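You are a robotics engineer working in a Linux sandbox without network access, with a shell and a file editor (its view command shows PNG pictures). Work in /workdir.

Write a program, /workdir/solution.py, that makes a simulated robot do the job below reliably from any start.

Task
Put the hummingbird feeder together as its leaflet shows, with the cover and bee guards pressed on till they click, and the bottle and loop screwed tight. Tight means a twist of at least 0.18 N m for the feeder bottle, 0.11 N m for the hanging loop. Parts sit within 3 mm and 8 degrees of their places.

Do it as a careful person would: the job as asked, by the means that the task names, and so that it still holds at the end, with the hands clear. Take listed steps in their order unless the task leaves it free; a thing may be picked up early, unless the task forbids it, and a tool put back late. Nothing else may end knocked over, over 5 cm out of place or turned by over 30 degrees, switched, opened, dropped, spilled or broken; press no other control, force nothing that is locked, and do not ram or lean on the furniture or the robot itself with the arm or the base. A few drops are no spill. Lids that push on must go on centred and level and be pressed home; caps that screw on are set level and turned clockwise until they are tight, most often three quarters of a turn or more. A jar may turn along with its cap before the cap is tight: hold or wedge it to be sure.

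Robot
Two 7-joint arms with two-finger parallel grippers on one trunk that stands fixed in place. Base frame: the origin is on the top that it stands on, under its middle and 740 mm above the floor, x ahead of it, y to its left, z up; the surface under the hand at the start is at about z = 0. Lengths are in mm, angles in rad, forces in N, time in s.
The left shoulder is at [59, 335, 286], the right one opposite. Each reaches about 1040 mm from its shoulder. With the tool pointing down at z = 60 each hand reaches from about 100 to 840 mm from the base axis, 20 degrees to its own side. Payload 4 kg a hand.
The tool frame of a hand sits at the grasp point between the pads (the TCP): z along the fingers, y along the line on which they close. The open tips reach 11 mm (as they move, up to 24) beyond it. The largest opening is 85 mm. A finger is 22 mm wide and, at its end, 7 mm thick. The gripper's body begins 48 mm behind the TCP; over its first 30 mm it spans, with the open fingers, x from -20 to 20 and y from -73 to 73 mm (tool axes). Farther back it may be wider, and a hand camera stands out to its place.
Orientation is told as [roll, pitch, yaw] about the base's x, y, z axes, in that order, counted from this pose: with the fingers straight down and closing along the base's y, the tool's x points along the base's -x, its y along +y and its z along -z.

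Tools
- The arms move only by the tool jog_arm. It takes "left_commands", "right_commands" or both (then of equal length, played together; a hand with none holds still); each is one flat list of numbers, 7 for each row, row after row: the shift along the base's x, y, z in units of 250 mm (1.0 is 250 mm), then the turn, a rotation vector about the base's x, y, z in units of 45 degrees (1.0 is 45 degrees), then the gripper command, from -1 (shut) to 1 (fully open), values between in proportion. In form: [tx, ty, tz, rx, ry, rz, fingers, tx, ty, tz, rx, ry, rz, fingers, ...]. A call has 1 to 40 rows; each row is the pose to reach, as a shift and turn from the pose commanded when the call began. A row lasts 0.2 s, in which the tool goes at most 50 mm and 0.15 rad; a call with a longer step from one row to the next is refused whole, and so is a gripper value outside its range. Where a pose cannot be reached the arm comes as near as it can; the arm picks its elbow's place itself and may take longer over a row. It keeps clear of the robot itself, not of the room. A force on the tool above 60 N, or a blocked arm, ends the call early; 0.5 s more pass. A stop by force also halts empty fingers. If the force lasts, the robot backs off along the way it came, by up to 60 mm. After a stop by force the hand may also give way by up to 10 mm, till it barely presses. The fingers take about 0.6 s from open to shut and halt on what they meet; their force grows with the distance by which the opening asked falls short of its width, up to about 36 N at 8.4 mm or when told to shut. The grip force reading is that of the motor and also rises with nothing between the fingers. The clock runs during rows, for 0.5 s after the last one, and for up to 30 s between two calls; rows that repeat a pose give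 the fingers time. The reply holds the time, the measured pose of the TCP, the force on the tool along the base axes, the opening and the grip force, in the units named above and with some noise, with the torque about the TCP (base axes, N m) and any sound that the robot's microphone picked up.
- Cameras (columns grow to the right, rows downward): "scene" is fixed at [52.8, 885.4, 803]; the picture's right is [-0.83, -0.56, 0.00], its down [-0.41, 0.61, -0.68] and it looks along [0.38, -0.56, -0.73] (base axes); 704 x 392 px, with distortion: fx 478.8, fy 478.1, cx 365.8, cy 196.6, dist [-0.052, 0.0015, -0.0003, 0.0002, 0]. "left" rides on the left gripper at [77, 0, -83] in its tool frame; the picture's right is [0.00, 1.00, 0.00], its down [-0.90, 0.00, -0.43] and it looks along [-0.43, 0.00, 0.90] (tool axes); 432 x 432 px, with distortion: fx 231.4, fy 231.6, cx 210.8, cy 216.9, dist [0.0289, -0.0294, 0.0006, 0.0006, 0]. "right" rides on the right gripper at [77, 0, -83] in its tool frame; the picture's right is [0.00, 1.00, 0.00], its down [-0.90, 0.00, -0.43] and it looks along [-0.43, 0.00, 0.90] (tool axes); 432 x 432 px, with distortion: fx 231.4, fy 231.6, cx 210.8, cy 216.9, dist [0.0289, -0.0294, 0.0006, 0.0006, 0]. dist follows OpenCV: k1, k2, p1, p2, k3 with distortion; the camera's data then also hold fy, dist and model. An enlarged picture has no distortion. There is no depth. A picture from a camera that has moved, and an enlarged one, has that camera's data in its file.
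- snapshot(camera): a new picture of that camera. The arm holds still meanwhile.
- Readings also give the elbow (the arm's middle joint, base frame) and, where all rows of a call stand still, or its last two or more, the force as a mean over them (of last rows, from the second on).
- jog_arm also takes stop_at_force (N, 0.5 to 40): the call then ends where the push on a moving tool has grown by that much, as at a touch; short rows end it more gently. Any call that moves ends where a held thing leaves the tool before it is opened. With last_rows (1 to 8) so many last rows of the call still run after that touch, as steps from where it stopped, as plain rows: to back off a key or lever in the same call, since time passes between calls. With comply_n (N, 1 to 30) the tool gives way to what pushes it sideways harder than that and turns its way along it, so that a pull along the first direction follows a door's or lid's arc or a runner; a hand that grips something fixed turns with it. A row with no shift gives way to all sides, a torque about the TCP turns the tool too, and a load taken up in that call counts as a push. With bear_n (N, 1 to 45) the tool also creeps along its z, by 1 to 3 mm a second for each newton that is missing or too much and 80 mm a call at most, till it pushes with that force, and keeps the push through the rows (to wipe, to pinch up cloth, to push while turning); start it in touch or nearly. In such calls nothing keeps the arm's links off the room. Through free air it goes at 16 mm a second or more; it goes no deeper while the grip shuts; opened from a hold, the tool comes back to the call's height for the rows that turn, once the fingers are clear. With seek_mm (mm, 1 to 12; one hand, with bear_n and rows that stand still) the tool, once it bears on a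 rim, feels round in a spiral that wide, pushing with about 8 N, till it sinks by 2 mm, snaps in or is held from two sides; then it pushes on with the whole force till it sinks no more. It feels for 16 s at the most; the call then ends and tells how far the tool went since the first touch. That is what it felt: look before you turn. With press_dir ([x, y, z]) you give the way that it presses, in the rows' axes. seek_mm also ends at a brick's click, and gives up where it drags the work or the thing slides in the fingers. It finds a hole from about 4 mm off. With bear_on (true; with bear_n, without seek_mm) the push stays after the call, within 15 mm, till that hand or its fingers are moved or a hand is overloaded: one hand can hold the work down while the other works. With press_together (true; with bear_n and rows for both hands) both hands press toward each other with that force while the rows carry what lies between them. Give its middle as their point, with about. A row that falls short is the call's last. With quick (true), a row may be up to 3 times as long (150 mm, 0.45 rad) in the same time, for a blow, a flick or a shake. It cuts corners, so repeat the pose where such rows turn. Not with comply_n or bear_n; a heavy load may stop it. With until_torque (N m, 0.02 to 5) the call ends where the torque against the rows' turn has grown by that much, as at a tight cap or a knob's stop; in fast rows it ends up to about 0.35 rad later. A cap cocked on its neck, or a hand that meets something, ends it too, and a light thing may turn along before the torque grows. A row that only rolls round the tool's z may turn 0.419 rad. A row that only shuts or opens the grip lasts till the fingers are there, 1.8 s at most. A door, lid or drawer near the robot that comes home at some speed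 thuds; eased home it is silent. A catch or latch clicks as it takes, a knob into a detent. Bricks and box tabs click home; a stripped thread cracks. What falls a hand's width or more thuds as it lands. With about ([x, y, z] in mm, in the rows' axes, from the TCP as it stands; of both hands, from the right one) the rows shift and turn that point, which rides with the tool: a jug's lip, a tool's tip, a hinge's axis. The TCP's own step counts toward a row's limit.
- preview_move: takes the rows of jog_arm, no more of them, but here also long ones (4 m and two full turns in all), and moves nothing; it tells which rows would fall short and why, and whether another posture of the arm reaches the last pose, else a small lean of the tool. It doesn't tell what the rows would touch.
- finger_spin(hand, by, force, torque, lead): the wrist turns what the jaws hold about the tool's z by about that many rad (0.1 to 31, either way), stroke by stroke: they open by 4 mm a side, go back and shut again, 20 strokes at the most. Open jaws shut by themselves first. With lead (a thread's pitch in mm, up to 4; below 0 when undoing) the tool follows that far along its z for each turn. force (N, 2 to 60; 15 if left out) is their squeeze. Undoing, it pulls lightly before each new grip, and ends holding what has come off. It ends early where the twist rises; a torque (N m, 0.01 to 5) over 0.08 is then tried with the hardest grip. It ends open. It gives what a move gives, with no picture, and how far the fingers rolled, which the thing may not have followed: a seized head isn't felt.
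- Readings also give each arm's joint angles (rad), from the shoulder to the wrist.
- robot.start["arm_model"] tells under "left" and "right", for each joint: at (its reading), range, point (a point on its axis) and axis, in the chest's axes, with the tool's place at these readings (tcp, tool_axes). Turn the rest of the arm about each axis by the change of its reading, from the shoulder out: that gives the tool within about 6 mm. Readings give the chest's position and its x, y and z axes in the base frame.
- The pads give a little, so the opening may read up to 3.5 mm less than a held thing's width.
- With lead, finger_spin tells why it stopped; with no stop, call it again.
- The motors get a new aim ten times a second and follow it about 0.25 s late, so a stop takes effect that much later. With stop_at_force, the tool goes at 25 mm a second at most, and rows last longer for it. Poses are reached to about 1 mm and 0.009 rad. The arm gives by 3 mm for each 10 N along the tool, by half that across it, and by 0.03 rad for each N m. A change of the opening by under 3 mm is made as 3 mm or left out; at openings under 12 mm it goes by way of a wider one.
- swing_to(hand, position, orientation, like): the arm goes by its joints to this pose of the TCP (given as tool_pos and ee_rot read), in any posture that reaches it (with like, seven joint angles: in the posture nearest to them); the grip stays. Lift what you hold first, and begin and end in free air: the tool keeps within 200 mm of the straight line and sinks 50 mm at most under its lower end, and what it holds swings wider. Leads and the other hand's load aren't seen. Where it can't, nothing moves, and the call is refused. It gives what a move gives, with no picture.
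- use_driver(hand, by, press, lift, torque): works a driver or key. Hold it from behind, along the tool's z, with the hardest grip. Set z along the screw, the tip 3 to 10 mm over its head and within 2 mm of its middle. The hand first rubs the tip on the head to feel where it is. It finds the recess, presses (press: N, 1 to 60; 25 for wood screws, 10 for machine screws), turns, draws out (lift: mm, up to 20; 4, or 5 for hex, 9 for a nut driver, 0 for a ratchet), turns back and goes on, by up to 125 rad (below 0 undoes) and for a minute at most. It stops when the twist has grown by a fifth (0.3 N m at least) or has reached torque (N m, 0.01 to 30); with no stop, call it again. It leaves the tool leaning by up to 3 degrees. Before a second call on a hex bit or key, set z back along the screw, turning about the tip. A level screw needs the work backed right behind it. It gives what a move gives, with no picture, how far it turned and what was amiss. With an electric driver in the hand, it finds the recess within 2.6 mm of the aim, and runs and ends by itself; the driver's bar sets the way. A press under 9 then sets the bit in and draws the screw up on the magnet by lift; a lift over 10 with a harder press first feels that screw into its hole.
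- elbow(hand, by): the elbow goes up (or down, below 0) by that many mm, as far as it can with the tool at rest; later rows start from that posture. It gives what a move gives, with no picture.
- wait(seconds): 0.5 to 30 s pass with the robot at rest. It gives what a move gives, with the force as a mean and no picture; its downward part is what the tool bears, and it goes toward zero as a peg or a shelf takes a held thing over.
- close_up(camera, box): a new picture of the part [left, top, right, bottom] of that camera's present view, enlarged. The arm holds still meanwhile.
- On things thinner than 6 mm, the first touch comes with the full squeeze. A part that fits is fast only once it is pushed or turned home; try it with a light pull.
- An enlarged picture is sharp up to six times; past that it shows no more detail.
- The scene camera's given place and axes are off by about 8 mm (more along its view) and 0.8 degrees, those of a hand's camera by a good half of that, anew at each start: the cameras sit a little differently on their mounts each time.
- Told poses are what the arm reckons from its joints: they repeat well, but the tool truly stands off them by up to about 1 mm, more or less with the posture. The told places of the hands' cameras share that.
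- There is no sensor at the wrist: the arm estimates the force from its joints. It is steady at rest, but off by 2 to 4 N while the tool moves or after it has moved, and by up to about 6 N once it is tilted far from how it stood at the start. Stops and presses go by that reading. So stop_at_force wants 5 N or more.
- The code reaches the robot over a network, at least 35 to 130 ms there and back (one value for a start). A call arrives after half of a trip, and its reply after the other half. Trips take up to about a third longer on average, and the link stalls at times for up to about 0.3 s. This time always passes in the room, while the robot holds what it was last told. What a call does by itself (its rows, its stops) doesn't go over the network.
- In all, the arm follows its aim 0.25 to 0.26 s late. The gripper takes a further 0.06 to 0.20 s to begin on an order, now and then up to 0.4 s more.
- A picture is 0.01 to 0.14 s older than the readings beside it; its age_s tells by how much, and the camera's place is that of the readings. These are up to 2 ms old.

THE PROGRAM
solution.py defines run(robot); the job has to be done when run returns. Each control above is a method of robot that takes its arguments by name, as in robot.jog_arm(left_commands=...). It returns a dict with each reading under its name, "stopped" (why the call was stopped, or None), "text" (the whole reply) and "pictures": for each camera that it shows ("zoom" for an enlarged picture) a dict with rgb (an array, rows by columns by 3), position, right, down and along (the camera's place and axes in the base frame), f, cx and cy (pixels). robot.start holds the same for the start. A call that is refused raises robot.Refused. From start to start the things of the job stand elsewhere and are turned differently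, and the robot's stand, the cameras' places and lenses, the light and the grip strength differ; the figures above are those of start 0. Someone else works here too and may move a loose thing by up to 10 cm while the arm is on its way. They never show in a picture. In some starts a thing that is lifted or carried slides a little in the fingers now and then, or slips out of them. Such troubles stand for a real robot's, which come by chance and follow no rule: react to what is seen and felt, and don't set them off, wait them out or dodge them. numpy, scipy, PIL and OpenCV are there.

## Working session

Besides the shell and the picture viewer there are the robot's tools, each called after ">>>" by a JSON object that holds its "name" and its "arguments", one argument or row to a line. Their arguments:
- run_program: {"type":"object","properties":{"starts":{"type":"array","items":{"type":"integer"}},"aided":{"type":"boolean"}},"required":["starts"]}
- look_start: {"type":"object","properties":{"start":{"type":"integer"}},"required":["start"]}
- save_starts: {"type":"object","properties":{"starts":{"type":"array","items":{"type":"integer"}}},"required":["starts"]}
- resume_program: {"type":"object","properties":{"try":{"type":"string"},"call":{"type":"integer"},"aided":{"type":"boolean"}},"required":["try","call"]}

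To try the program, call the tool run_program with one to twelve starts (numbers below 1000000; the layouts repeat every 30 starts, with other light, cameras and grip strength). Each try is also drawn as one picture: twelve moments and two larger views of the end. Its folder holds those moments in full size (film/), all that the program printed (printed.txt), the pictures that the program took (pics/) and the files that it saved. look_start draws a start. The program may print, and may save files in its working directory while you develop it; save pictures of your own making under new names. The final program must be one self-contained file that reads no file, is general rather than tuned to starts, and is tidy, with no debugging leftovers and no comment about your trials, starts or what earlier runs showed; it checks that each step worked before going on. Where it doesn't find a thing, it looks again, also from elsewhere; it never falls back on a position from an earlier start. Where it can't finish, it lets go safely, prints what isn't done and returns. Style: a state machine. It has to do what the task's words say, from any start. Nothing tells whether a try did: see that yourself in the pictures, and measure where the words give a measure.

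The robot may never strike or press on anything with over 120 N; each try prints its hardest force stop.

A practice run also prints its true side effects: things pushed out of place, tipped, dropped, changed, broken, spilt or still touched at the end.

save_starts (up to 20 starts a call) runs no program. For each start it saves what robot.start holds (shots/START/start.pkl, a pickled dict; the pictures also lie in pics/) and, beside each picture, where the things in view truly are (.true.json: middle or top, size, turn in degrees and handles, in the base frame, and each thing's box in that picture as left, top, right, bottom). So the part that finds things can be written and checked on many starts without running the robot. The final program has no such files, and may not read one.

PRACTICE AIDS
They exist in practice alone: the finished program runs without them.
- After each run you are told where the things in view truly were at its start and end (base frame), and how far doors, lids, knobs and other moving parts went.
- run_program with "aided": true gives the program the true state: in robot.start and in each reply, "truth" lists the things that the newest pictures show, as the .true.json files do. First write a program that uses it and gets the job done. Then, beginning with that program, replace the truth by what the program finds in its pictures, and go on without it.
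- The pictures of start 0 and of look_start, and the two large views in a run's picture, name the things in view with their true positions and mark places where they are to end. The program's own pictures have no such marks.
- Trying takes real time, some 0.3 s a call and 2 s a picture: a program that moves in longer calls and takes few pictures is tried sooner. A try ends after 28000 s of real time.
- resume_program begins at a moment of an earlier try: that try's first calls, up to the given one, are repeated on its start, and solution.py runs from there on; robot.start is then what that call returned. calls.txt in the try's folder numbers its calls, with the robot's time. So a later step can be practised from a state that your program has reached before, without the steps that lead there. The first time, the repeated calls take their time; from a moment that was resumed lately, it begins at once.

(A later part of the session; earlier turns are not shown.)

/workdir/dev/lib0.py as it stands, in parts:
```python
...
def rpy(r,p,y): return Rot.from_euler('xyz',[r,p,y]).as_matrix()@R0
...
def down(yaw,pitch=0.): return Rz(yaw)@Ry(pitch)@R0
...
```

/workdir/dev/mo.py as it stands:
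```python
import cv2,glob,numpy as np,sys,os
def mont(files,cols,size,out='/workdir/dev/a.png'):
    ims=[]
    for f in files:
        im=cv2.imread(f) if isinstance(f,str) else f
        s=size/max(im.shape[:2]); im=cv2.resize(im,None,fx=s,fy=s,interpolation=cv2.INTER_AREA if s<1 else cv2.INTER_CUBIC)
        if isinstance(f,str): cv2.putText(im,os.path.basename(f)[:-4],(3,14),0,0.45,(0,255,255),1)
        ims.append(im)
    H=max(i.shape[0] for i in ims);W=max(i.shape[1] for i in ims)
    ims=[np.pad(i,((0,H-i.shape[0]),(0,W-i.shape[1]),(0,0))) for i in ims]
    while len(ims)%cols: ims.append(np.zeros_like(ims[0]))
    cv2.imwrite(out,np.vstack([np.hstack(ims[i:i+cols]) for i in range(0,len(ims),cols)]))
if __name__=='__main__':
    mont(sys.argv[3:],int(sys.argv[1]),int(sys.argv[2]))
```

View /workdir/dev/a.png

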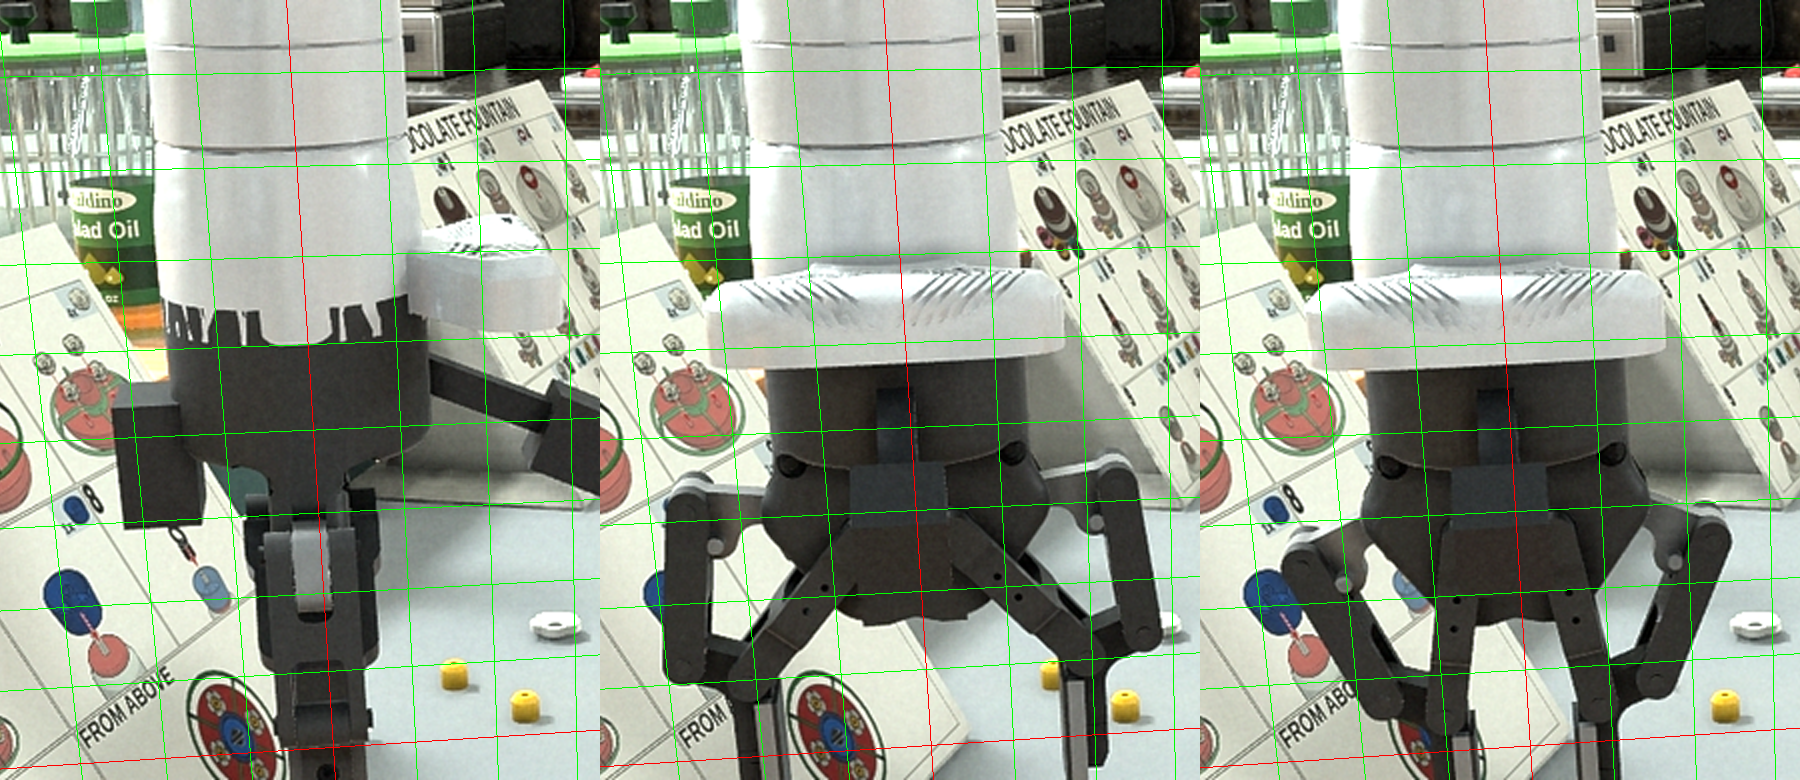

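```bash
cd /workdir; cat > dev/cal.py <<'E'
import pickle,cv2,numpy as np,sys
sys.path.insert(0,'dev'); from lib0 import *
from scipy.optimize import least_squares
from scipy import ndimage as ni
log=pickle.load(open('runs/006_start27/log.pkl','rb'))
obs=[];c=np.array([466,209,14.]);cmd=[]
for yaw in (-1,-2.2,-3.4,-4.6,-5.8):
    for off,h in (([0,0],50),([50,30],90),([30,-40],170)):
        R=down(yaw); cmd.append((c+[0,0,h]-R@np.array(off+[0.]),R))
for pit in (0.4,-0.2): cmd.append((c+[0,0,90],down(-4,pit)))
for (tag,P,r),cm in zip(log[3:],cmd):
    z=P['zoom']; im=z['rgb'].astype(float)
    y=ni.gaussian_filter(im[...,0]-im[...,2],1); m=y>0.55*np.percentile(y,99.5)
    l,n=ni.label(ni.binary_fill_holes(m)&~m); k=np.argmax(np.bincount(l.ravel())[1:])+1
    v,u=ni.center_of_mass(l==k)
    C=z['position'];A=np.c_[z['right'],z['down'],z['along']]
    p=np.array(r['left_tool_pos']);R=rpy(*r['left_ee_rot'])
    obs.append((C,A,(u+.5-z['cx'])/z['f'],(v+.5-z['cy'])/z['f'],p,R,cm))
    if len(obs)<3: print((R.T@(C-p)).round(2),(R.T@A).round(4).tolist(),z['f'])
M=np.mean([o[5].T@o[1] for o in obs],0); t0=np.mean([o[5].T@(o[0]-o[4]) for o in obs],0); print(M.round(4),t0)
for mode in ('told','cmd'):
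  for n in (15,17):
    def res(x):
        out=[]
        for C,A,a,b,p,R,cm in obs[:n]:
            if mode=='cmd': C=cm[0]+cm[1]@t0; A=cm[1]@M
            d=Rot.from_rotvec(x[3:6]).as_matrix().T@(A.T@(np.r_[x[6:8],14]-C)-x[:3])
            out+=[d[0]-a*d[2],d[1]-b*d[2]]
        return np.array(out)
    s=least_squares(res,np.r_[np.zeros(6),466,209])
    print(mode,n,s.x.round(4),'rms',np.sqrt(np.mean(s.fun**2)).round(3)); print(s.fun.round(1).tolist())
E
python3 dev/cal.py
```

```text
[ 76.17   0.   -82.53] [[-0.0001, -0.9029, -0.4299], [1.0, 0.0005, -0.0013], [0.0014, -0.4299, 0.9028]] 1389.3
[ 75.92  -0.21 -82.55] [[0.0003, -0.9027, -0.4302], [1.0, 0.001, -0.0014], [0.0018, -0.4302, 0.9027]] 1392.7
[[-5.000e-04 -9.026e-01 -4.305e-01]
 [ 1.000e+00 -4.000e-04 -3.000e-04]
 [ 1.000e-04 -4.305e-01  9.026e-01]] [ 7.69390795e+01  2.72994036e-02 -8.27137888e+01]
told 15 [-5.602600e+00  1.964000e-01 -2.114100e+00 -4.100000e-03  2.600000e-03
  1.070000e-02  4.667578e+02  2.075320e+02] rms 0.152
[-0.1, -0.0, 0.2, -0.1, 0.0, 0.3, -0.1, -0.1, -0.0, -0.1, -0.2, -0.2, 0.2, 0.2, -0.0, 0.2, 0.0, -0.2, 0.1, -0.2, 0.1, 0.2, -0.0, -0.2, -0.2, 0.1, -0.2, -0.2, 0.1, 0.2]
told 17 [-5.428200e+00  5.296000e-01 -1.598400e+00 -2.000000e-03  2.200000e-03
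  9.500000e-03  4.667780e+02  2.075655e+02] rms 0.223
[-0.1, -0.0, 0.2, -0.2, 0.0, 0.3, -0.2, -0.1, 0.0, -0.2, -0.2, -0.1, 0.1, 0.3, -0.0, 0.2, -0.0, -0.1, -0.1, -0.2, 0.1, 0.2, -0.1, -0.1, -0.3, 0.2, -0.1, -0.2, 0.1, 0.3, -0.1, -0.5, 0.7, 0.4]
cmd 15 [-5.555500e+00 -3.003000e-01 -1.876200e+00 -7.400000e-03  2.900000e-03
  1.280000e-02  4.668354e+02  2.080114e+02] rms 0.313
[0.2, 0.4, -0.1, 0.1, -0.1, -0.1, -0.1, 0.0, 0.1, -0.2, 0.1, -0.1, 0.3, 0.5, -0.1, -0.2, -0.3, 0.3, -0.2, -0.6, -0.3, 0.6, -0.0, -0.6, -0.2, -0.4, 0.4, -0.4, 0.3, 0.5]
cmd 17 [-5.269800e+00 -8.110000e-02 -1.334100e+00 -5.900000e-03  1.600000e-03
  1.300000e-02  4.668396e+02  2.080255e+02] rms 0.362
[0.2, 0.5, -0.1, -0.0, -0.1, -0.0, -0.2, 0.1, 0.1, -0.3, 0.1, -0.0, 0.2, 0.6, -0.0, -0.3, -0.4, 0.3, -0.3, -0.5, -0.2, 0.5, -0.1, -0.5, -0.2, -0.3, 0.4, -0.5, 0.3, 0.5, -0.4, -0.6, 0.6, 0.7]
```

```bash
cd /workdir; cat >> dev/cal.py <<'E'
print()
for C,A,a,b,p,R,cm in obs:
    Rt=A@M.T; pt=C-Rt@t0
    print('cam-told',(pt-p).round(2),(Rot.from_matrix(Rt@R.T).as_rotvec()*1e3).round(1),' cam-cmd',(pt-cm[0]).round(2),(Rot.from_matrix(Rt@cm[1].T).as_rotvec()*1e3).round(1))
import glob
for s in range(0,40,5):
    d=pickle.load(open(f'shots/{s}/start.pkl','rb')); z=d['pictures']['left']; R=rpy(*d['left_ee_rot'])
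    print(s,(R.T@(z['position']-d['left_tool_pos'])).round(1),(R.T@z['along']).round(4),z['f'],z['cx'],z['cy'],z['dist'],z['rgb'].shape)
E
python3 dev/cal.py | tail -25
```

```text
cam-told [ 0.29 -0.66 -0.22] [-0.2  1.4  0.3]  cam-cmd [ 0.29 -0.46  0.48] [-1.6 -1.9 -1.6]
cam-told [ 0.27 -1.01 -0.17] [-0.7  1.6  0.8]  cam-cmd [-0.1  -0.83  0.13] [-1.3 -1.2 -1.2]
cam-told [ 0.21 -0.65 -0.13] [-0.3  1.5  0.7]  cam-cmd [-0.16 -0.02  0.57] [-1.7 -1.8 -1.3]
cam-told [-0.01 -0.67 -0.09] [-0.6  1.2  0.4]  cam-cmd [ 0.19 -0.37  0.31] [-1.3  5.4 -2.6]
cam-told [ 0.16 -0.64 -0.04] [0.4 1.9 0.7]  cam-cmd [ 0.04 -0.67  0.06] [-0.8  0.3 -0.3]
cam-told [ 0.22 -0.72 -0.19] [0.8 0.3 0.1]  cam-cmd [ 0.34 -1.02  0.21] [-0.9  1.5 -0.9]
cam-told [ 0.12 -0.68  0.41] [-0.5  0.4 -1.3]  cam-cmd [ 0.12 -0.58  0.61] [ 0.5  4.3 -2.5]
cam-told [ 0.35 -0.63  0.16] [ 0.2  1.5 -0.2]  cam-cmd [ 0.32 -0.71 -0.04] [ 0.7  3.4 -0.4]
cam-told [-0.08 -0.43  0.11] [0.4 0.1 0.3]  cam-cmd [-0.15 -0.43  0.41] [ 1.4  3.9 -0.9]
cam-told [ 0.12 -0.44 -0.08] [-1.2  1.3 -0.1]  cam-cmd [ 0.52 -0.94 -0.08] [ 2.2  6.7 -2.2]
cam-told [ 0.27 -0.86  0.24] [ 0.6  1.6 -0.4]  cam-cmd [ 0.46 -0.01  0.64] [ 0.6  1.6 -2.6]
cam-told [ 0.48 -0.32  0.09] [-0.8  1.  -0.2]  cam-cmd [-0.11 -0.64 -0.01] [ 1.2  1.2 -2.4]
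cam-told [ 0.17 -0.38 -0.25] [ 0.6  1.  -0.1]  cam-cmd [-0.23 -0.68 -0.55] [3.2 2.4 1.7]
cam-told [ 0.4  -0.35 -0.07] [ 1.2  1.4 -0.7]  cam-cmd [-0.12 -0.11  0.33] [3.8 2.8 3.1]
cam-told [ 0.13 -0.81 -0.08] [-0.3  1.7 -1. ]  cam-cmd [ 0.25 -0.27  0.22] [3.3 1.3 2.8]
cam-told [ 0.18 -0.36  0.39] [-0.1  1.5  1.1]  cam-cmd [ 0.38 -0.26  0.29] [-0.1  1.5 -3. ]
cam-told [ 0.58 -0.37  0.02] [ 1.2  0.2 -1. ]  cam-cmd [-0.12 -0.27  0.52] [-0.8  1.  -0.8]
0 [ 76.9   0.7 -82.7] [-0.4296  0.      0.903 ] 231.4 210.8 216.9 [ 0.0289 -0.0294  0.0006  0.0006  0.    ] (432, 432, 3)
5 [ 76.1   0.  -82.8] [-4.297e-01  1.000e-04  9.030e-01] 231.4 210.8 216.9 [ 0.0289 -0.0294  0.0006  0.0006  0.    ] (432, 432, 3)
10 [ 77.6   0.1 -83. ] [-4.302e-01 -6.000e-04  9.027e-01] 231.4 210.8 216.9 [ 0.0289 -0.0294  0.0006  0.0006  0.    ] (432, 432, 3)
15 [ 76.3  -0.2 -82.8] [-0.4296  0.0027  0.903 ] 231.4 210.8 216.9 [ 0.0289 -0.0294  0.0006  0.0006  0.    ] (432, 432, 3)
20 [ 77.6   0.5 -82.9] [-0.4299 -0.0014  0.9029] 231.4 210.8 216.9 [ 0.0289 -0.0294  0.0006  0.0006  0.    ] (432, 432, 3)
25 [ 77.4   0.1 -82.8] [-0.4292  0.0015  0.9032] 231.4 210.8 216.9 [ 0.0289 -0.0294  0.0006  0.0006  0.    ] (432, 432, 3)
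30 [ 76.4   0.4 -82.6] [-4.323e-01 -9.000e-04  9.017e-01] 231.4 210.8 216.9 [ 0.0289 -0.0294  0.0006  0.0006  0.    ] (432, 432, 3)
35 [ 76.8   0.8 -82.9] [-0.4288  0.0013  0.9034] 231.4 210.8 216.9 [ 0.0289 -0.0294  0.0006  0.0006  0.    ] (432, 432, 3)
```

```bash
cd /workdir; python3 - <<'E'
import pickle,numpy as np,sys
sys.path.insert(0,'dev'); from lib0 import *
o=[];a=[]
for s in range(40):
    d=pickle.load(open(f'shots/{s}/start.pkl','rb'))
    for h in('left','right'):
        z=d['pictures'][h]; R=rpy(*d[h+'_ee_rot']); o.append(R.T@(z['position']-d[h+'_tool_pos'])); a.append(R.T@z['along'])
print(np.mean(o,0),np.std(o,0),np.mean(a,0))
E
mkdir -p src; cat > src/a_head.py <<'E'
"""Puts the hummingbird feeder together in the order of its leaflet.

The left hand does the work, guided by its own camera; the right one is parked.
Lengths are in mm, angles in rad, forces in N.
"""
import math
from dataclasses import dataclass, field, replace

import cv2
import numpy as np
from scipy import ndimage, optimize
from scipy.spatial.transform import Rotation

PI, TAU = math.pi, math.tau
UP = np.array([0.0, 0.0, 1.0])


class Trouble(Exception):
    """A step did not work as planned; it may be tried again."""


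# --------------------------------------------------------------------------- geometry

def wrap(angle, period=TAU):
    return (angle + period / 2) % period - period / 2


def norm(v):
    return float(np.linalg.norm(v))


def heading(angle):
    return np.array([math.cos(angle), math.sin(angle), 0.0])


def turn_z(a):
    c, s = math.cos(a), math.sin(a)
    return np.array([[c, -s, 0], [s, c, 0], [0, 0, 1.0]])


def turn_y(a):
    c, s = math.cos(a), math.sin(a)
    return np.array([[c, 0, s], [0, 1.0, 0], [-s, 0, c]])


def rotation(vector):
    return Rotation.from_rotvec(vector).as_matrix()


def rotation_vector(matrix):
    return Rotation.from_matrix(matrix).as_rotvec()


def circle(radius, z, count=72):
    a = np.arange(count) * TAU / count
    return np.c_[radius * np.cos(a), radius * np.sin(a), np.full(count, float(z))]


@dataclass
class Frame:
    """A place and three axes (the columns of R)."""
    p: np.ndarray
    R: np.ndarray

    def __matmul__(self, other):
        return Frame(self.p + self.R @ other.p, self.R @ other.R)

    def inverse(self):
        return Frame(-self.R.T @ self.p, self.R.T)

    def apply(self, points):
        return self.p + np.asarray(points, float) @ self.R.T

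    def moved(self, shift):
        return Frame(self.p + shift, self.R)

    def back(self, distance):
        return self.moved(-distance * self.R[:, 2])

    @property
    def yaw(self):
        return math.atan2(-self.R[0, 1], self.R[1, 1])

    @property
    def lean(self):
        """For a tool: how far it is tipped about its closing line; above 0 its camera goes up."""
        z = turn_z(-self.yaw) @ self.R[:, 2]
        return math.atan2(-z[0], -z[2])


FINGERS_DOWN = np.diag([-1.0, 1.0, -1.0])


def tool_pose(p, yaw, lean=0.0):
    return Frame(np.array(p, float), turn_z(yaw) @ turn_y(lean) @ FINGERS_DOWN)


def upright(p, yaw=0.0):
    return Frame(np.array(p, float), turn_z(yaw))


E
cat > src/b_arm.py <<'E'
# --------------------------------------------------------------------------- the arm

UPPER_ARM, FOREARM, WRIST_TO_TCP = 421.0, 314.0, 310.0
FULL_OPENING = 85.0
ROW_SHIFT, ROW_TURN, MAX_ROWS = 45.0, 0.14, 40
CAMERA_MOUNT = Frame(np.array([76.9, 0.0, -82.8]),
                     np.array([[0.0, -0.9028, -0.4300], [1.0, 0.0, 0.0], [0.0, -0.4300, 0.9028]]))


def tip_reach(gap):
    """How far the fingertips stand beyond the TCP at this opening."""
    return math.sqrt(57.14 ** 2 - (gap / 2 - 4.9) ** 2) - 32.65


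def hand_balls(gap):
    """Balls (x, y, z, radius) in the tool frame that cover the hand."""
    tip, half = tip_reach(gap), gap / 2
    balls = [(0, 0, -70, 23), (-46, 0, -92, 20), (82, 0, -94, 21), (55, 0, -110, 12),
             (55, -28, -140, 22), (55, 28, -140, 22)]
    balls += [(0, 0, -z, 43) for z in range(112, 330, 35)]
    for side in (-1, 1):
        balls += [(x, side * (half + 4), tip - 4, 4) for x in (-7, 0, 7)]
        balls += [(x, side * (half + 5), tip - z, 6) for x in (-5.5, 5.5) for z in (12, 22, 31)]
        balls += [(0, side * (half + 15), tip - 46, 17), (0, side * (0.6 * half + 32), tip / 2 - 58, 19),
                  (0, side * (0.2 * half + 46), -76, 19)]
    return np.array(balls, float)


def line(start, goal, step=ROW_SHIFT, turn_step=ROW_TURN):
    """Poses on the straight way from start (left out) to goal."""
    shift, turn = goal.p - start.p, rotation_vector(goal.R @ start.R.T)
    n = max(1, math.ceil(max(norm(shift) / step, norm(turn) / turn_step)))
    return [Frame(start.p + shift * k / n, rotation(turn * k / n) @ start.R) for k in range(1, n + 1)]


class Arm:
    """One arm: readings, rows of motion and what it can reach."""

    def __init__(self, robot, side):
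        self.robot, self.side, self.reply = robot, side, robot.start
        joints = robot.start["arm_model"][side]["point"]
        self.shoulder = np.array([*joints[0][:2], joints[1][2]]) + robot.start["chest position"]
        self.aim = self.pose
        self.asked = FULL_OPENING

    def read(self, name):
        return self.reply[f"{self.side}_{name}"]

    @property
    def pose(self):
        turn = Rotation.from_euler("xyz", self.read("ee_rot")).as_matrix()
        return Frame(np.array(self.read("tool_pos"), float), turn @ FINGERS_DOWN)

    @property
    def gap(self):
        return self.read("finger_gap")

    def rows(self, path, origin):
        grip = min(1.0, max(-1.0, 2 * self.asked / FULL_OPENING - 1))
        flat = []
        for pose in path:
            flat += [*((pose.p - origin.p) / 250), *(rotation_vector(pose.R @ origin.R.T) / (PI / 4)), grip]
        return {f"{self.side}_commands": [float(v) for v in flat]}

    def follow(self, path, **options):
        """Runs the poses as rows; tells why the robot stopped early, or None."""
        for first in range(0, len(path), MAX_ROWS):
            part = path[first:first + MAX_ROWS]
            self.reply = self.robot.jog_arm(**self.rows(part, self.aim), **options)
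            self.aim, pose = part[-1], self.pose
            if (self.reply["stopped"] or norm(pose.p - self.aim.p) > 1.5
                    or norm(rotation_vector(pose.R @ self.aim.R.T)) > 0.012):
                self.aim = pose
            if self.reply["stopped"] or norm(pose.p - part[-1].p) > 25:
                return self.reply["stopped"] or "fell short"
        return None

    def go(self, goal, step=ROW_SHIFT, rest=0, **options):
        return self.follow(line(self.aim, goal, step) + [goal] * rest, **options)

    def shift(self, by, step=ROW_SHIFT, **options):
        return self.go(self.aim.moved(np.array(by, float)), step, **options)

    def fingers(self, gap):
        self.asked = gap
        self.follow([self.aim] * 3)
        return self.gap

    def reaches(self, path):
        """Asks the robot whether it can follow the path."""
        stride = math.ceil(len(path) / MAX_ROWS)
        reply = self.robot.preview_move(**self.rows(path[::-1][::stride][::-1], self.aim))
        return "short" not in reply["text"]

    def raise_elbow(self):
        """Turns the elbow back up when it has drifted to a side."""
        wrist = self.pose.back(WRIST_TO_TCP).p - self.shoulder
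        side = np.cross(UP, wrist)
        if abs((self.read("elbow") - self.shoulder) @ side) > 130 * norm(side):
            self.reply = self.robot.elbow(hand=self.side, by=300)
            self.aim = self.pose

    def polar(self, pose):
        """Distance and bearing from the shoulder, height, yaw against that bearing, lean."""
        x, y, _ = pose.p - self.shoulder
        bearing = math.atan2(y, x)
        return np.array([math.hypot(x, y), bearing, pose.p[2], (pose.yaw - bearing) % TAU - TAU, pose.lean])

    def polar_now(self):
        """The present polar pose, its yaw on the side of the wrist's dead zone that the wrist is on."""
        now, roll = self.polar(self.aim), self.read("joint angles")[6]
        if roll < -1.0 and now[3] < -1.5 * PI:
            now[3] += TAU
        if roll > 1.0 and now[3] > -0.5 * PI:
            now[3] -= TAU
        return now

    def from_polar(self, polar):
        distance, bearing, z, twist, lean = polar
        x, y, _ = self.shoulder + distance * heading(bearing)
        return tool_pose([x, y, z], bearing + twist, lean)

    def arc(self, corners):
        """A path round the shoulder through polar poses, with a halt at each."""
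        path = []
        for a, b in zip(corners, corners[1:]):
            d = np.abs(b - a)
            length = math.hypot(d[0], d[1] * max(a[0], b[0]), d[2])
            turn = math.hypot(b[1] + b[3] - a[1] - a[3], d[4])
            if length > 0.5 or turn > 0.005:
                n = math.ceil(max(length / ROW_SHIFT, turn / ROW_TURN))
                path += [self.from_polar(a + (b - a) * k / n) for k in [*range(1, n + 1), n]]
        return path or [self.from_polar(corners[-1])]

    def strain(self, pose):
        """0 for an easy pose, more toward the joints' ends, infinite out of reach."""
        wrist = pose.back(WRIST_TO_TCP).p - self.shoulder
        span = norm(wrist)
        if not 252 < span < 722:
            return math.inf
        bearing = math.atan2(wrist[1], wrist[0])
        rise = math.asin(wrist[2] / span) + math.acos(
            (UPPER_ARM ** 2 + span ** 2 - FOREARM ** 2) / (2 * UPPER_ARM * span))
        forearm = (wrist - UPPER_ARM * (math.cos(rise) * heading(bearing) + math.sin(rise) * UP)) / FOREARM
        bend = math.acos(min(1.0, forearm @ pose.R[:, 2]))
        side = heading(bearing + PI / 2)
        hinge = np.cross(forearm, pose.R[:, 2]) + 0.1 * side
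        hinge /= norm(hinge)
        swing = math.acos(np.clip(hinge @ side, -1, 1))
        roll = math.acos(np.clip(-hinge @ pose.R[:, 1], -1, 1))
        twist = abs(self.polar(pose)[3] + PI)
        if bend > 1.95:
            return math.inf
        over = [(285 - span) / 40, (span - 680) / 40, (bend - 1.6) / 0.3, (swing - 1.3) / 0.8,
                (roll - 2.4) / 0.5, (twist - 2.4) / 0.6]
        return sum(max(0.0, v) ** 2 for v in over)


E
cat > src/c_view.py <<'E'
# --------------------------------------------------------------------------- pictures

class View:
    """A picture without distortion and the place of its camera."""

    def __init__(self, picture, mount_error):
        self.rgb = np.ascontiguousarray(picture["rgb"])
        self.f, self.centre = picture["f"], np.array([picture["cx"], picture["cy"]]) - 0.5
        if "dist" in picture:
            lens = [[self.f, 0, self.centre[0]], [0, picture["fy"], self.centre[1]], [0, 0, 1]]
            ideal = [[self.f, 0, self.centre[0]], [0, self.f, self.centre[1]], [0, 0, 1]]
            maps = cv2.initUndistortRectifyMap(np.array(lens), np.array(picture["dist"], float), None,
                                               np.array(ideal), self.rgb.shape[1::-1], cv2.CV_32FC1)
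            self.rgb = cv2.remap(self.rgb, *maps, cv2.INTER_CUBIC, borderMode=cv2.BORDER_REPLICATE)
        axes = np.c_[picture["right"], picture["down"], picture["along"]]
        self.told = Frame(np.array(picture["position"], float), axes)
        self.tool = self.told @ CAMERA_MOUNT.inverse()
        self.camera = self.told @ mount_error

    def project(self, points):
        local = (np.asarray(points, float) - self.camera.p) @ self.camera.R
        return self.centre + self.f * local[..., :2] / np.maximum(local[..., 2:], 1e-3)

    def on_level(self, pixels, z):
        """The points at height z that these pixels show."""
        flat = (np.asarray(pixels, float) - self.centre) / self.f
        rays = np.concatenate([flat, np.ones_like(flat[..., :1])], -1) @ self.camera.R.T
        return self.camera.p + rays * (np.asarray(z)[..., None] - self.camera.p[2]) / rays[..., 2:]

    def scale(self, point):
        """Pixels per mm at a point."""
        return self.f / ((point - self.camera.p) @ self.camera.R[:, 2])


E
cat > dev/e_survey.py <<'E'
import pickle
def run(robot):
    R=Arm(robot,'right'); L=Arm(robot,'left')
    high=R.aim.moved(UP*(430-R.aim.p[2]))
    a=tool_pose([450,-350,430],-0.8); b=tool_pose([250,-650,430],-1.6)
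    print(R.follow(line(R.aim,high)+line(high,a)+line(a,b)))
    L.reply=R.reply
    st=[np.array([540+20*(-1)**i,math.radians(45-10*i),370,-0.5,0]) for i in range(12)]
    st+=[np.array([250+20*(-1)**i,math.radians(-70+18*i),330,-PI,0]) for i in range(10)]
    now=L.polar_now(); up=now.copy(); up[2]=370
    L.follow(L.arc([now,up])); out=[]
    for s in st:
        path=L.arc([L.polar_now(),s]); ok=L.reaches(path); w=L.follow(path)
        print(ok,w,L.read('joint angles'),round(L.strain(L.pose),2)); L.raise_elbow()
        out.append(robot.snapshot(camera='left')['pictures']['left'])
    pickle.dump(out,open('survey.pkl','wb'))
E
cat src/a_head.py src/b_arm.py src/c_view.py dev/e_survey.py > solution.py
```

```text
[ 76.88059486   0.09791219 -82.63338768] [0.68178327 0.63049926 0.39297748] [-4.30142721e-01  3.07995602e-05  9.02756369e-01]
```

>>> {"name": "run_program", "arguments": {
  "starts": [18]
}}

```text
start 18: the program ran to its end; ended at 56 s after 69 calls; force stops 0; side effects: none; picture: runs/007_start18/film.png
truly, at the start (base frame, mm): feeder basin middle [173.0, 43.0, 12.0], turned -94.0 degrees; perch ring middle [191.0, -187.0, 12.0], turned -20.0 degrees; feeder flower middle [433.0, 52.0, 5.0], turned -130.0 degrees; feeder flower middle [475.0, -180.0, 5.0], turned -74.0 degrees; feeder flower middle [384.0, -152.0, 5.0], turned -106.0 degrees; feeder flower middle [514.0, -266.0, 5.0], turned -109.0 degrees; ant moat middle [410.0, 242.0, 11.0], turned -153.0 degrees; feeder cover middle [258.0, 292.0, 17.0], turned 73.0 degrees; bee guard middle [324.0, 51.0, 7.0], turned -21.0 degrees; bee guard middle [359.0, 78.0, 7.0], turned 26.0 degrees; bee guard middle [276.0, 61.0, 7.0], turned -72.0 degrees; bee guard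 middle [464.0, -36.0, 7.0], turned 86.0 degrees; feeder bottle middle [215.0, 195.0, 28.0], turned 91.0 degrees; hanging loop middle [349.0, -27.0, 10.0], turned -64.0 degrees; feeder leaflet middle [637.0, 154.0, 133.0], turned -90.0 degrees; sealing ring middle [385.0, -320.0, 5.0], turned -90.0 degrees
truly, at the end (base frame, mm): feeder basin middle [173.0, 43.0, 12.0], turned -94.0 degrees; perch ring middle [191.0, -187.0, 12.0], turned -20.0 degrees; feeder flower middle [433.0, 52.0, 5.0], turned -130.0 degrees; feeder flower middle [475.0, -180.0, 5.0], turned -74.0 degrees; feeder flower middle [384.0, -152.0, 5.0], turned -106.0 degrees; feeder flower middle [514.0, -266.0, 5.0], turned -109.0 degrees; ant moat middle [410.0, 242.0, 11.0], turned -153.0 degrees; feeder cover middle [258.0, 292.0, 17.0], turned 73.0 degrees; bee guard middle [324.0, 51.0, 7.0], turned -21.0 degrees; bee guard middle [359.0, 78.0, 7.0], turned 26.0 degrees; bee guard middle [276.0, 61.0, 7.0], turned -72.0 degrees; bee guard middle [464.0, -36.0, 7.0], turned 86.0 degrees; feeder bottle middle [215.0, 195.0, 28.0], turned 91.0 degrees; hanging loop middle [349.0, -27.0, 10.0], turned -64.0 degrees; fountain base middle [298.0, -570.0, 44.0], turned -90.0 degrees; topping cup middle [360.0, -695.0, 17.0], turned -90.0 degrees
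None
False None [-0.745, 0.634, 0.108, 0.764, -0.066, 1.745, -2.604] 0.64
True None [-0.574, 0.51, 0.075, 0.977, -0.038, 1.655, -2.615] 0.43
True None [-0.436, 0.639, 0.009, 0.756, -0.009, 1.749, -2.634] 0.66
True None [-0.272, 0.508, -0.023, 0.979, 0.014, 1.651, -2.653] 0.44
True None [-0.12, 0.639, -0.086, 0.756, 0.054, 1.747, -2.663] 0.64
True None [0.026, 0.517, -0.12, 0.972, 0.061, 1.655, -2.683] 0.44
True None [0.19, 0.649, -0.182, 0.745, 0.108, 1.754, -2.698] 0.68
True None [0.325, 0.52, -0.223, 0.972, 0.112, 1.655, -2.717] 0.44
True None [0.52, 0.653, -0.236, 0.745, 0.143, 1.756, -2.714] 0.68
True None [0.628, 0.536, -0.321, 0.96, 0.164, 1.667, -2.749] 0.44
True None [0.834, 0.661, -0.332, 0.744, 0.202, 1.761, -2.74] 0.67
True None [0.932, 0.545, -0.419, 0.963, 0.213, 1.667, -2.775] 0.42
True None [0.297, -0.112, -0.806, 1.852, -0.08, 1.365, 0.138] 0.0
True None [0.115, -0.225, -0.593, 1.934, -0.127, 1.396, 0.236] 0.0
True None [0.002, -0.087, -0.522, 1.854, -0.045, 1.363, 0.08] 0.0
True None [-0.14, -0.19, -0.325, 1.941, -0.059, 1.384, 0.11] 0.0
True None [-0.26, -0.082, -0.194, 1.862, -0.019, 1.365, 0.033] 0.0
True None [-0.396, -0.19, -0.033, 1.951, -0.007, 1.377, 0.017] 0.0
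True None [-0.527, -0.093, 0.133, 1.873, 0.007, 1.361, -0.005] 0.0
True None [-0.653, -0.201, 0.262, 1.957, 0.051, 1.384, -0.079] 0.0
True None [-0.789, -0.113, 0.454, 1.881, 0.049, 1.363, -0.059] 0.0
True None [-0.956, -0.241, 0.496, 1.967, 0.117, 1.388, -0.188] 0.0
```

```bash
cd /workdir; D=$(ls -d runs/* | tail -1); python3 dev/mo.py 6 270 $(ls $D/pics/*left.png | tail -22)
```

```text
(no output)
```

View /workdir/dev/a.png

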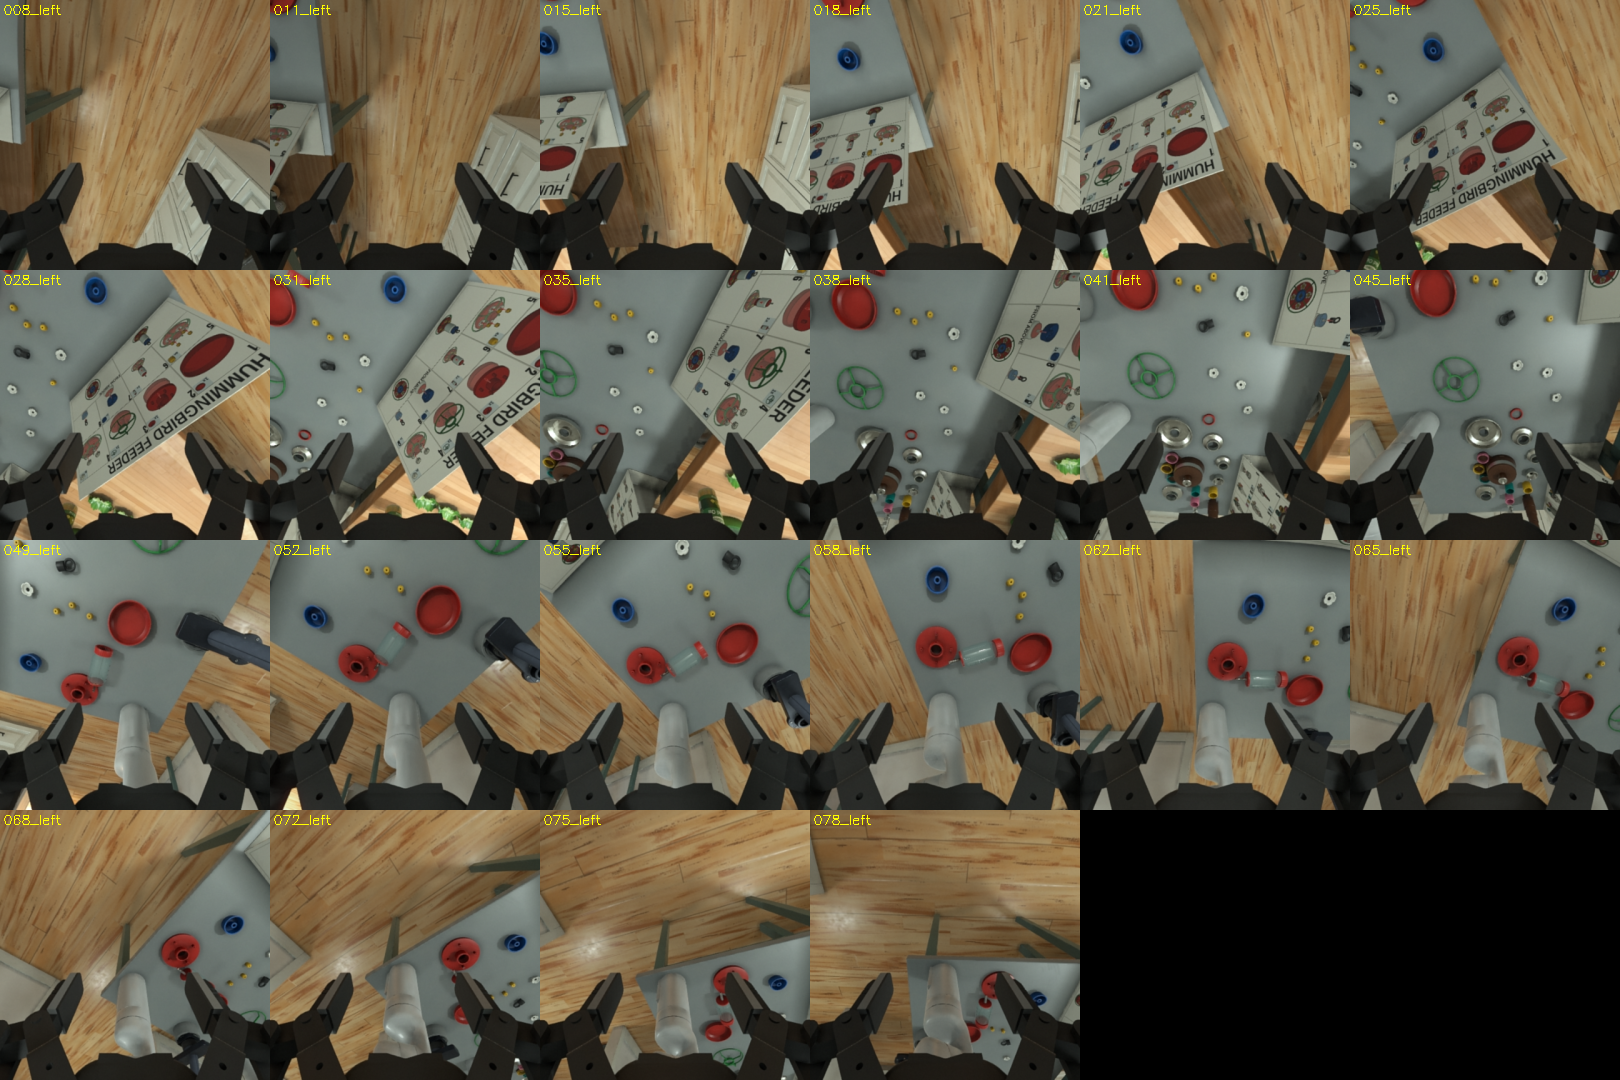

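```bash
cd /workdir; cat > src/d_parts.py <<'E'
# --------------------------------------------------------------------------- the parts

PORT_CIRCLE = 39.0


@dataclass(frozen=True)
class Kind:
    """A sort of part. Its own frame has z along its axis and the origin in the middle of its foot."""
    name: str
    count: int
    radius: float
    height: float
    bulk: tuple            # discs (radius, from z, to z) that cover it
    width: float           # where the fingers take it, with their tips at grip_z
    grip_z: float
    opening: float
    period: float = 0.0    # the turn after which it looks the same; 0 for a round part
    lying_z: float = 0.0   # the height of its axis when it lies on its side


BASIN = Kind("basin", 1, 55, 24, ((55, 0, 24),), 3, 12, 24)
COVER = Kind("cover", 1, 59, 33, ((59, 0, 13), (20, 13, 33)), 40, 17, 54, PI / 2)
PERCH = Kind("perch ring", 1, 74.5, 24, ((74.5, 0, 24),), 48, 16, 62, PI / 2)
FLOWER = Kind("flower", 4, 15, 10, ((15, 0, 10),), 28, 4, 44, TAU / 5)
GUARD = Kind("bee guard", 4, 7.5, 14, ((7.5, 0, 14),), 15, 5, 31, lying_z=7.5)
BOTTLE = Kind("bottle", 1, 28, 145, ((28, 0, 117), (4, 117, 145)), 56, 86, 76, lying_z=28)
MOAT = Kind("ant moat", 1, 27, 22, ((27, 0, 22),), 53, 7, 70)
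LOOP = Kind("hanging loop", 1, 15, 43, ((10, 0, 17), (14, 17, 43)), 5, 20, 24, PI, lying_z=10)
KINDS = (BASIN, COVER, PERCH, FLOWER, GUARD, BOTTLE, MOAT, LOOP)


def lying(kind, middle, bearing):
    """The frame of a part on its side, its top toward the bearing."""
    axis = heading(bearing)
    foot = np.array([middle[0], middle[1], kind.lying_z]) - axis * kind.height / 2
    return Frame(foot, np.c_[-UP, heading(bearing + PI / 2), axis])


@dataclass(eq=False)
class Part:
    kind: Kind
    frame: Frame
    mounted: bool = False

    @property
    def middle(self):
        return self.frame.apply([0, 0, self.kind.height / 2])

    @property
    def stands(self):
        return self.frame.R[2, 2] > 0.7

    @property
    def bearing(self):
        """Where the top of a lying part points."""
        return math.atan2(self.frame.R[1, 2], self.frame.R[0, 2])

    def balls(self):
        """Balls (x, y, z, radius) in its own frame that cover it."""
        balls = []
        for radius, low, high in self.kind.bulk:
            size = min(radius, (high - low) / 2)
            for z in np.linspace(low + size, high - size, math.ceil((high - low) / size) - 1):
                ring = circle(radius - size, z, 1 if radius == size else math.ceil(4 * (radius - size) / size) + 4)
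                balls += [(*c, size) for c in ring]
        return np.array(balls)

    def columns(self):
        """Upright columns (x, y, radius, top) that cover it where it is."""
        if self.stands:
            return np.array([(*self.frame.p[:2], r, self.frame.p[2] + top) for r, _, top in self.kind.bulk])
        balls = self.balls()
        centres = self.frame.apply(balls[:, :3])
        return np.c_[centres[:, :2], balls[:, 3], centres[:, 2] + balls[:, 3]]


def clearance(poses, balls, columns):
    """For each pose, the least distance between balls that ride on the tool and upright columns."""
    places = np.array([pose.apply(balls[:, :3]) for pose in poses])
    least = np.full(len(poses), 60.0)
    for k, centres in enumerate(places):
        low, high = centres[:, :2].min(0) - 105, centres[:, :2].max(0) + 105
        near = columns[np.all((columns[:, :2] + columns[:, 2:3] > low)
                              & (columns[:, :2] - columns[:, 2:3] < high), 1)]
        if len(near):
            aside = np.hypot(centres[:, :1] - near[:, 0], centres[:, 1:2] - near[:, 1]) - near[:, 2]
            above = centres[:, 2:] - near[:, 3]
            apart = np.hypot(np.maximum(aside, 0), np.maximum(above, 0)) - balls[:, 3:]
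            least[k] = min(least[k], apart.min())
    return least


def grip_pose(point, tips_z, width, yaw, lean):
    """The tool pose whose axis runs through the point, with the lowest corner of the tips at tips_z."""
    pose = tool_pose(point, yaw, lean)
    height = tips_z + 9 * abs(math.sin(lean)) + tip_reach(width) * math.cos(lean)
    return pose.back((height - point[2]) / math.cos(lean))


E
cat > dev/e_collect.py <<'E'
import pickle,time
NAMES={'feeder basin':BASIN,'feeder cover':COVER,'perch ring':PERCH,'feeder flower':FLOWER,'bee guard':GUARD,'feeder bottle':BOTTLE,'ant moat':MOAT,'hanging loop':LOOP}
def run(robot):
    R=Arm(robot,'right'); L=Arm(robot,'left'); T=list(robot.start['truth'])
    def note(r):
        for t in r['truth']:
            if not any(o['name']==t['name'] and norm(np.subtract(o['centre'],t['centre']))<3 for o in T): T.append(t)
    high=R.aim.moved(UP*(430-R.aim.p[2]))
    a=tool_pose([450,-350,430],-0.8); b=tool_pose([250,-650,430],-1.6)
    R.follow(line(R.aim,high)+line(high,a)+line(a,b))
    L.reply=R.reply
    st=[np.array([520+20*(-1)**i,math.radians(35-11*i),370,-0.5,0]) for i in range(10)]
    st+=[np.array([250+20*(-1)**i,math.radians(-65+20*i),330,-PI,0]) for i in range(8)]
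    now=L.polar_now(); up=now.copy(); up[2]=370
    L.follow(L.arc([now,up])); out=[]; log=[]
    for s in st:
        path=L.arc([L.polar_now(),s]); w=L.follow(path); L.raise_elbow()
        if w: log.append(w)
        r=robot.snapshot(camera='left'); note(r); out.append(r['pictures']['left'])
    cols=[[60,330,48,340],[60,-330,48,340],[0,0,70,500]]
    parts=[]
    for t in T:
        c=t['centre']
        if t['name']=='feeder leaflet':
            for x in range(0,200,10):
                for y in range(-210,211,10): cols.append([c[0]-96+x,c[1]+y,4,min(265,x*1.73+10)])
        elif t['name'] in NAMES:
            k=NAMES[t['name']]; a=math.radians(t['yaw'])
            parts.append(Part(k,lying(k,c,a if k is BOTTLE else a-PI/2) if t['tilt'] else upright([c[0],c[1],0],a)))
        elif t['foot_top_z'][0]<5: cols.append([c[0],c[1],max(t['size'][:2])/2,t['foot_top_z'][1]])
    cols=np.array(cols,float)
    def world(skip=None): return np.vstack([cols]+[p.columns() for p in parts if p is not skip])
    def route(goal,gap):
        a,b=L.polar_now(),L.polar(goal); balls=hand_balls(gap); W=world()
        need=min(15,clearance([L.aim,goal],balls,W).min()-1)
        for h in (0,130,200,290):
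            for via in (0,1):
                z=max(a[2],b[2],h); a1=a.copy();a1[2]=z;b1=b.copy();b1[2]=z
                a2=a1.copy();a2[0]=380;b2=b1.copy();b2[0]=380
                path=L.arc([a,a1,a2,b2,b1,b] if via else [a,a1,b1,b])
                if clearance(path,balls,W).min()>=need and L.reaches(path): return path
    def zoom(c,rad):
        v=View(dict(out[0],position=(L.pose@CAMERA_MOUNT).p,**dict(zip(('right','down','along'),(L.pose@CAMERA_MOUNT).R.T))),Frame(np.zeros(3),np.eye(3)))
        u=v.project(c); h=min(215,max(36,v.scale(c)*rad)); u=np.clip(u,h,432-h)
        r=robot.close_up(camera='left',box=[int(x) for x in (*(u-h),*(u+h))]); return r['pictures']['zoom'],r['truth']
    looks=[]; rng=np.random.default_rng(int(T[0]['centre'][0]))
    g=min((p for p in parts if p.kind is GUARD),key=lambda p:abs(L.polar(p.frame)[0]-380)+(p.frame.p[0]>450)*200)
    c=g.frame.apply([0,0,14])
    for tw in (-0.8,-2.4,-3.9,-5.4):
        for off,h in (([0,0],60),([50,30],170)):
            pose=tool_pose(c+UP*h,L.polar(g.frame)[1]+tw); pose=pose.moved(-pose.R@[*off,0])
            path=route(pose,85) if clearance([pose],hand_balls(85),world())[0]>10 and L.strain(pose)<9 else None
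            if path: L.follow(path); looks.append(('cal',g.frame,*zoom(c,10)))
    for p in sorted(parts,key=lambda p:L.polar(p.frame)[1]):
        k=p.kind; cand=[]; W=world(p); balls=hand_balls(k.opening if k is not LOOP else 44)
        for yaw in np.arange(24)*TAU/24:
            for lean in np.radians([0,8,-8,16,-16,24,-24,32,-32,40,-40]):
                pt=p.middle if k not in (COVER,PERCH) else p.frame.apply([0,0,25])
                pose=grip_pose(pt,k.grip_z if p.stands else 6,k.width,yaw,lean); s=max(L.strain(pose),L.strain(pose.back(70)))
                if s<9:
                    cl=clearance([pose,pose.back(35),pose.back(70)],balls,W).min()
                    if cl>2: cand.append((s+abs(lean)*4+max(0,15-cl)/5+rng.random()*.3,pose,cl))
        cand.sort(key=lambda c:c[0]); n=0
        for cost,pose,cl in cand[:25]:
            n+=1; pre=pose.back(75 if k.radius<30 and k is not BOTTLE else 130); path=route(pre,85)
            if path and L.reaches(path+line(pre,pose)): break
        else: log.append('NONE %s r=%d cands %d'%(k.name,L.polar(p.frame)[0],len(cand))); continue
        w=L.follow(path+path[-1:]); L.raise_elbow()
        if n>1 or w or L.polar(p.frame)[0]<140: log.append('%s r=%d n=%d lean=%d tw=%.1f cl=%d %s'%(k.name,L.polar(p.frame)[0],n,math.degrees(pose.lean),L.polar(pose)[3],cl,w))
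        looks.append((k.name,p.frame,*zoom(p.middle,max(k.radius,k.height/2)+18)))
        if rng.random()<.4: r=robot.snapshot(camera='left'); looks.append(('wide',p.frame,r['pictures']['left'],r['truth']))
    pickle.dump(dict(survey=out,truth=T,looks=[(a,(f.p,f.R),b,c) for a,f,b,c in looks]),open('data.pkl','wb'))
    print('; '.join(log))
E
sed -i 's/np.array(\[76.9, 0.0, -82.8\])/np.array([76.9, 0.0, -82.7])/' src/b_arm.py
cat src/a_head.py src/b_arm.py src/c_view.py src/d_parts.py dev/e_collect.py > solution.py
```

```text
(no output)
```

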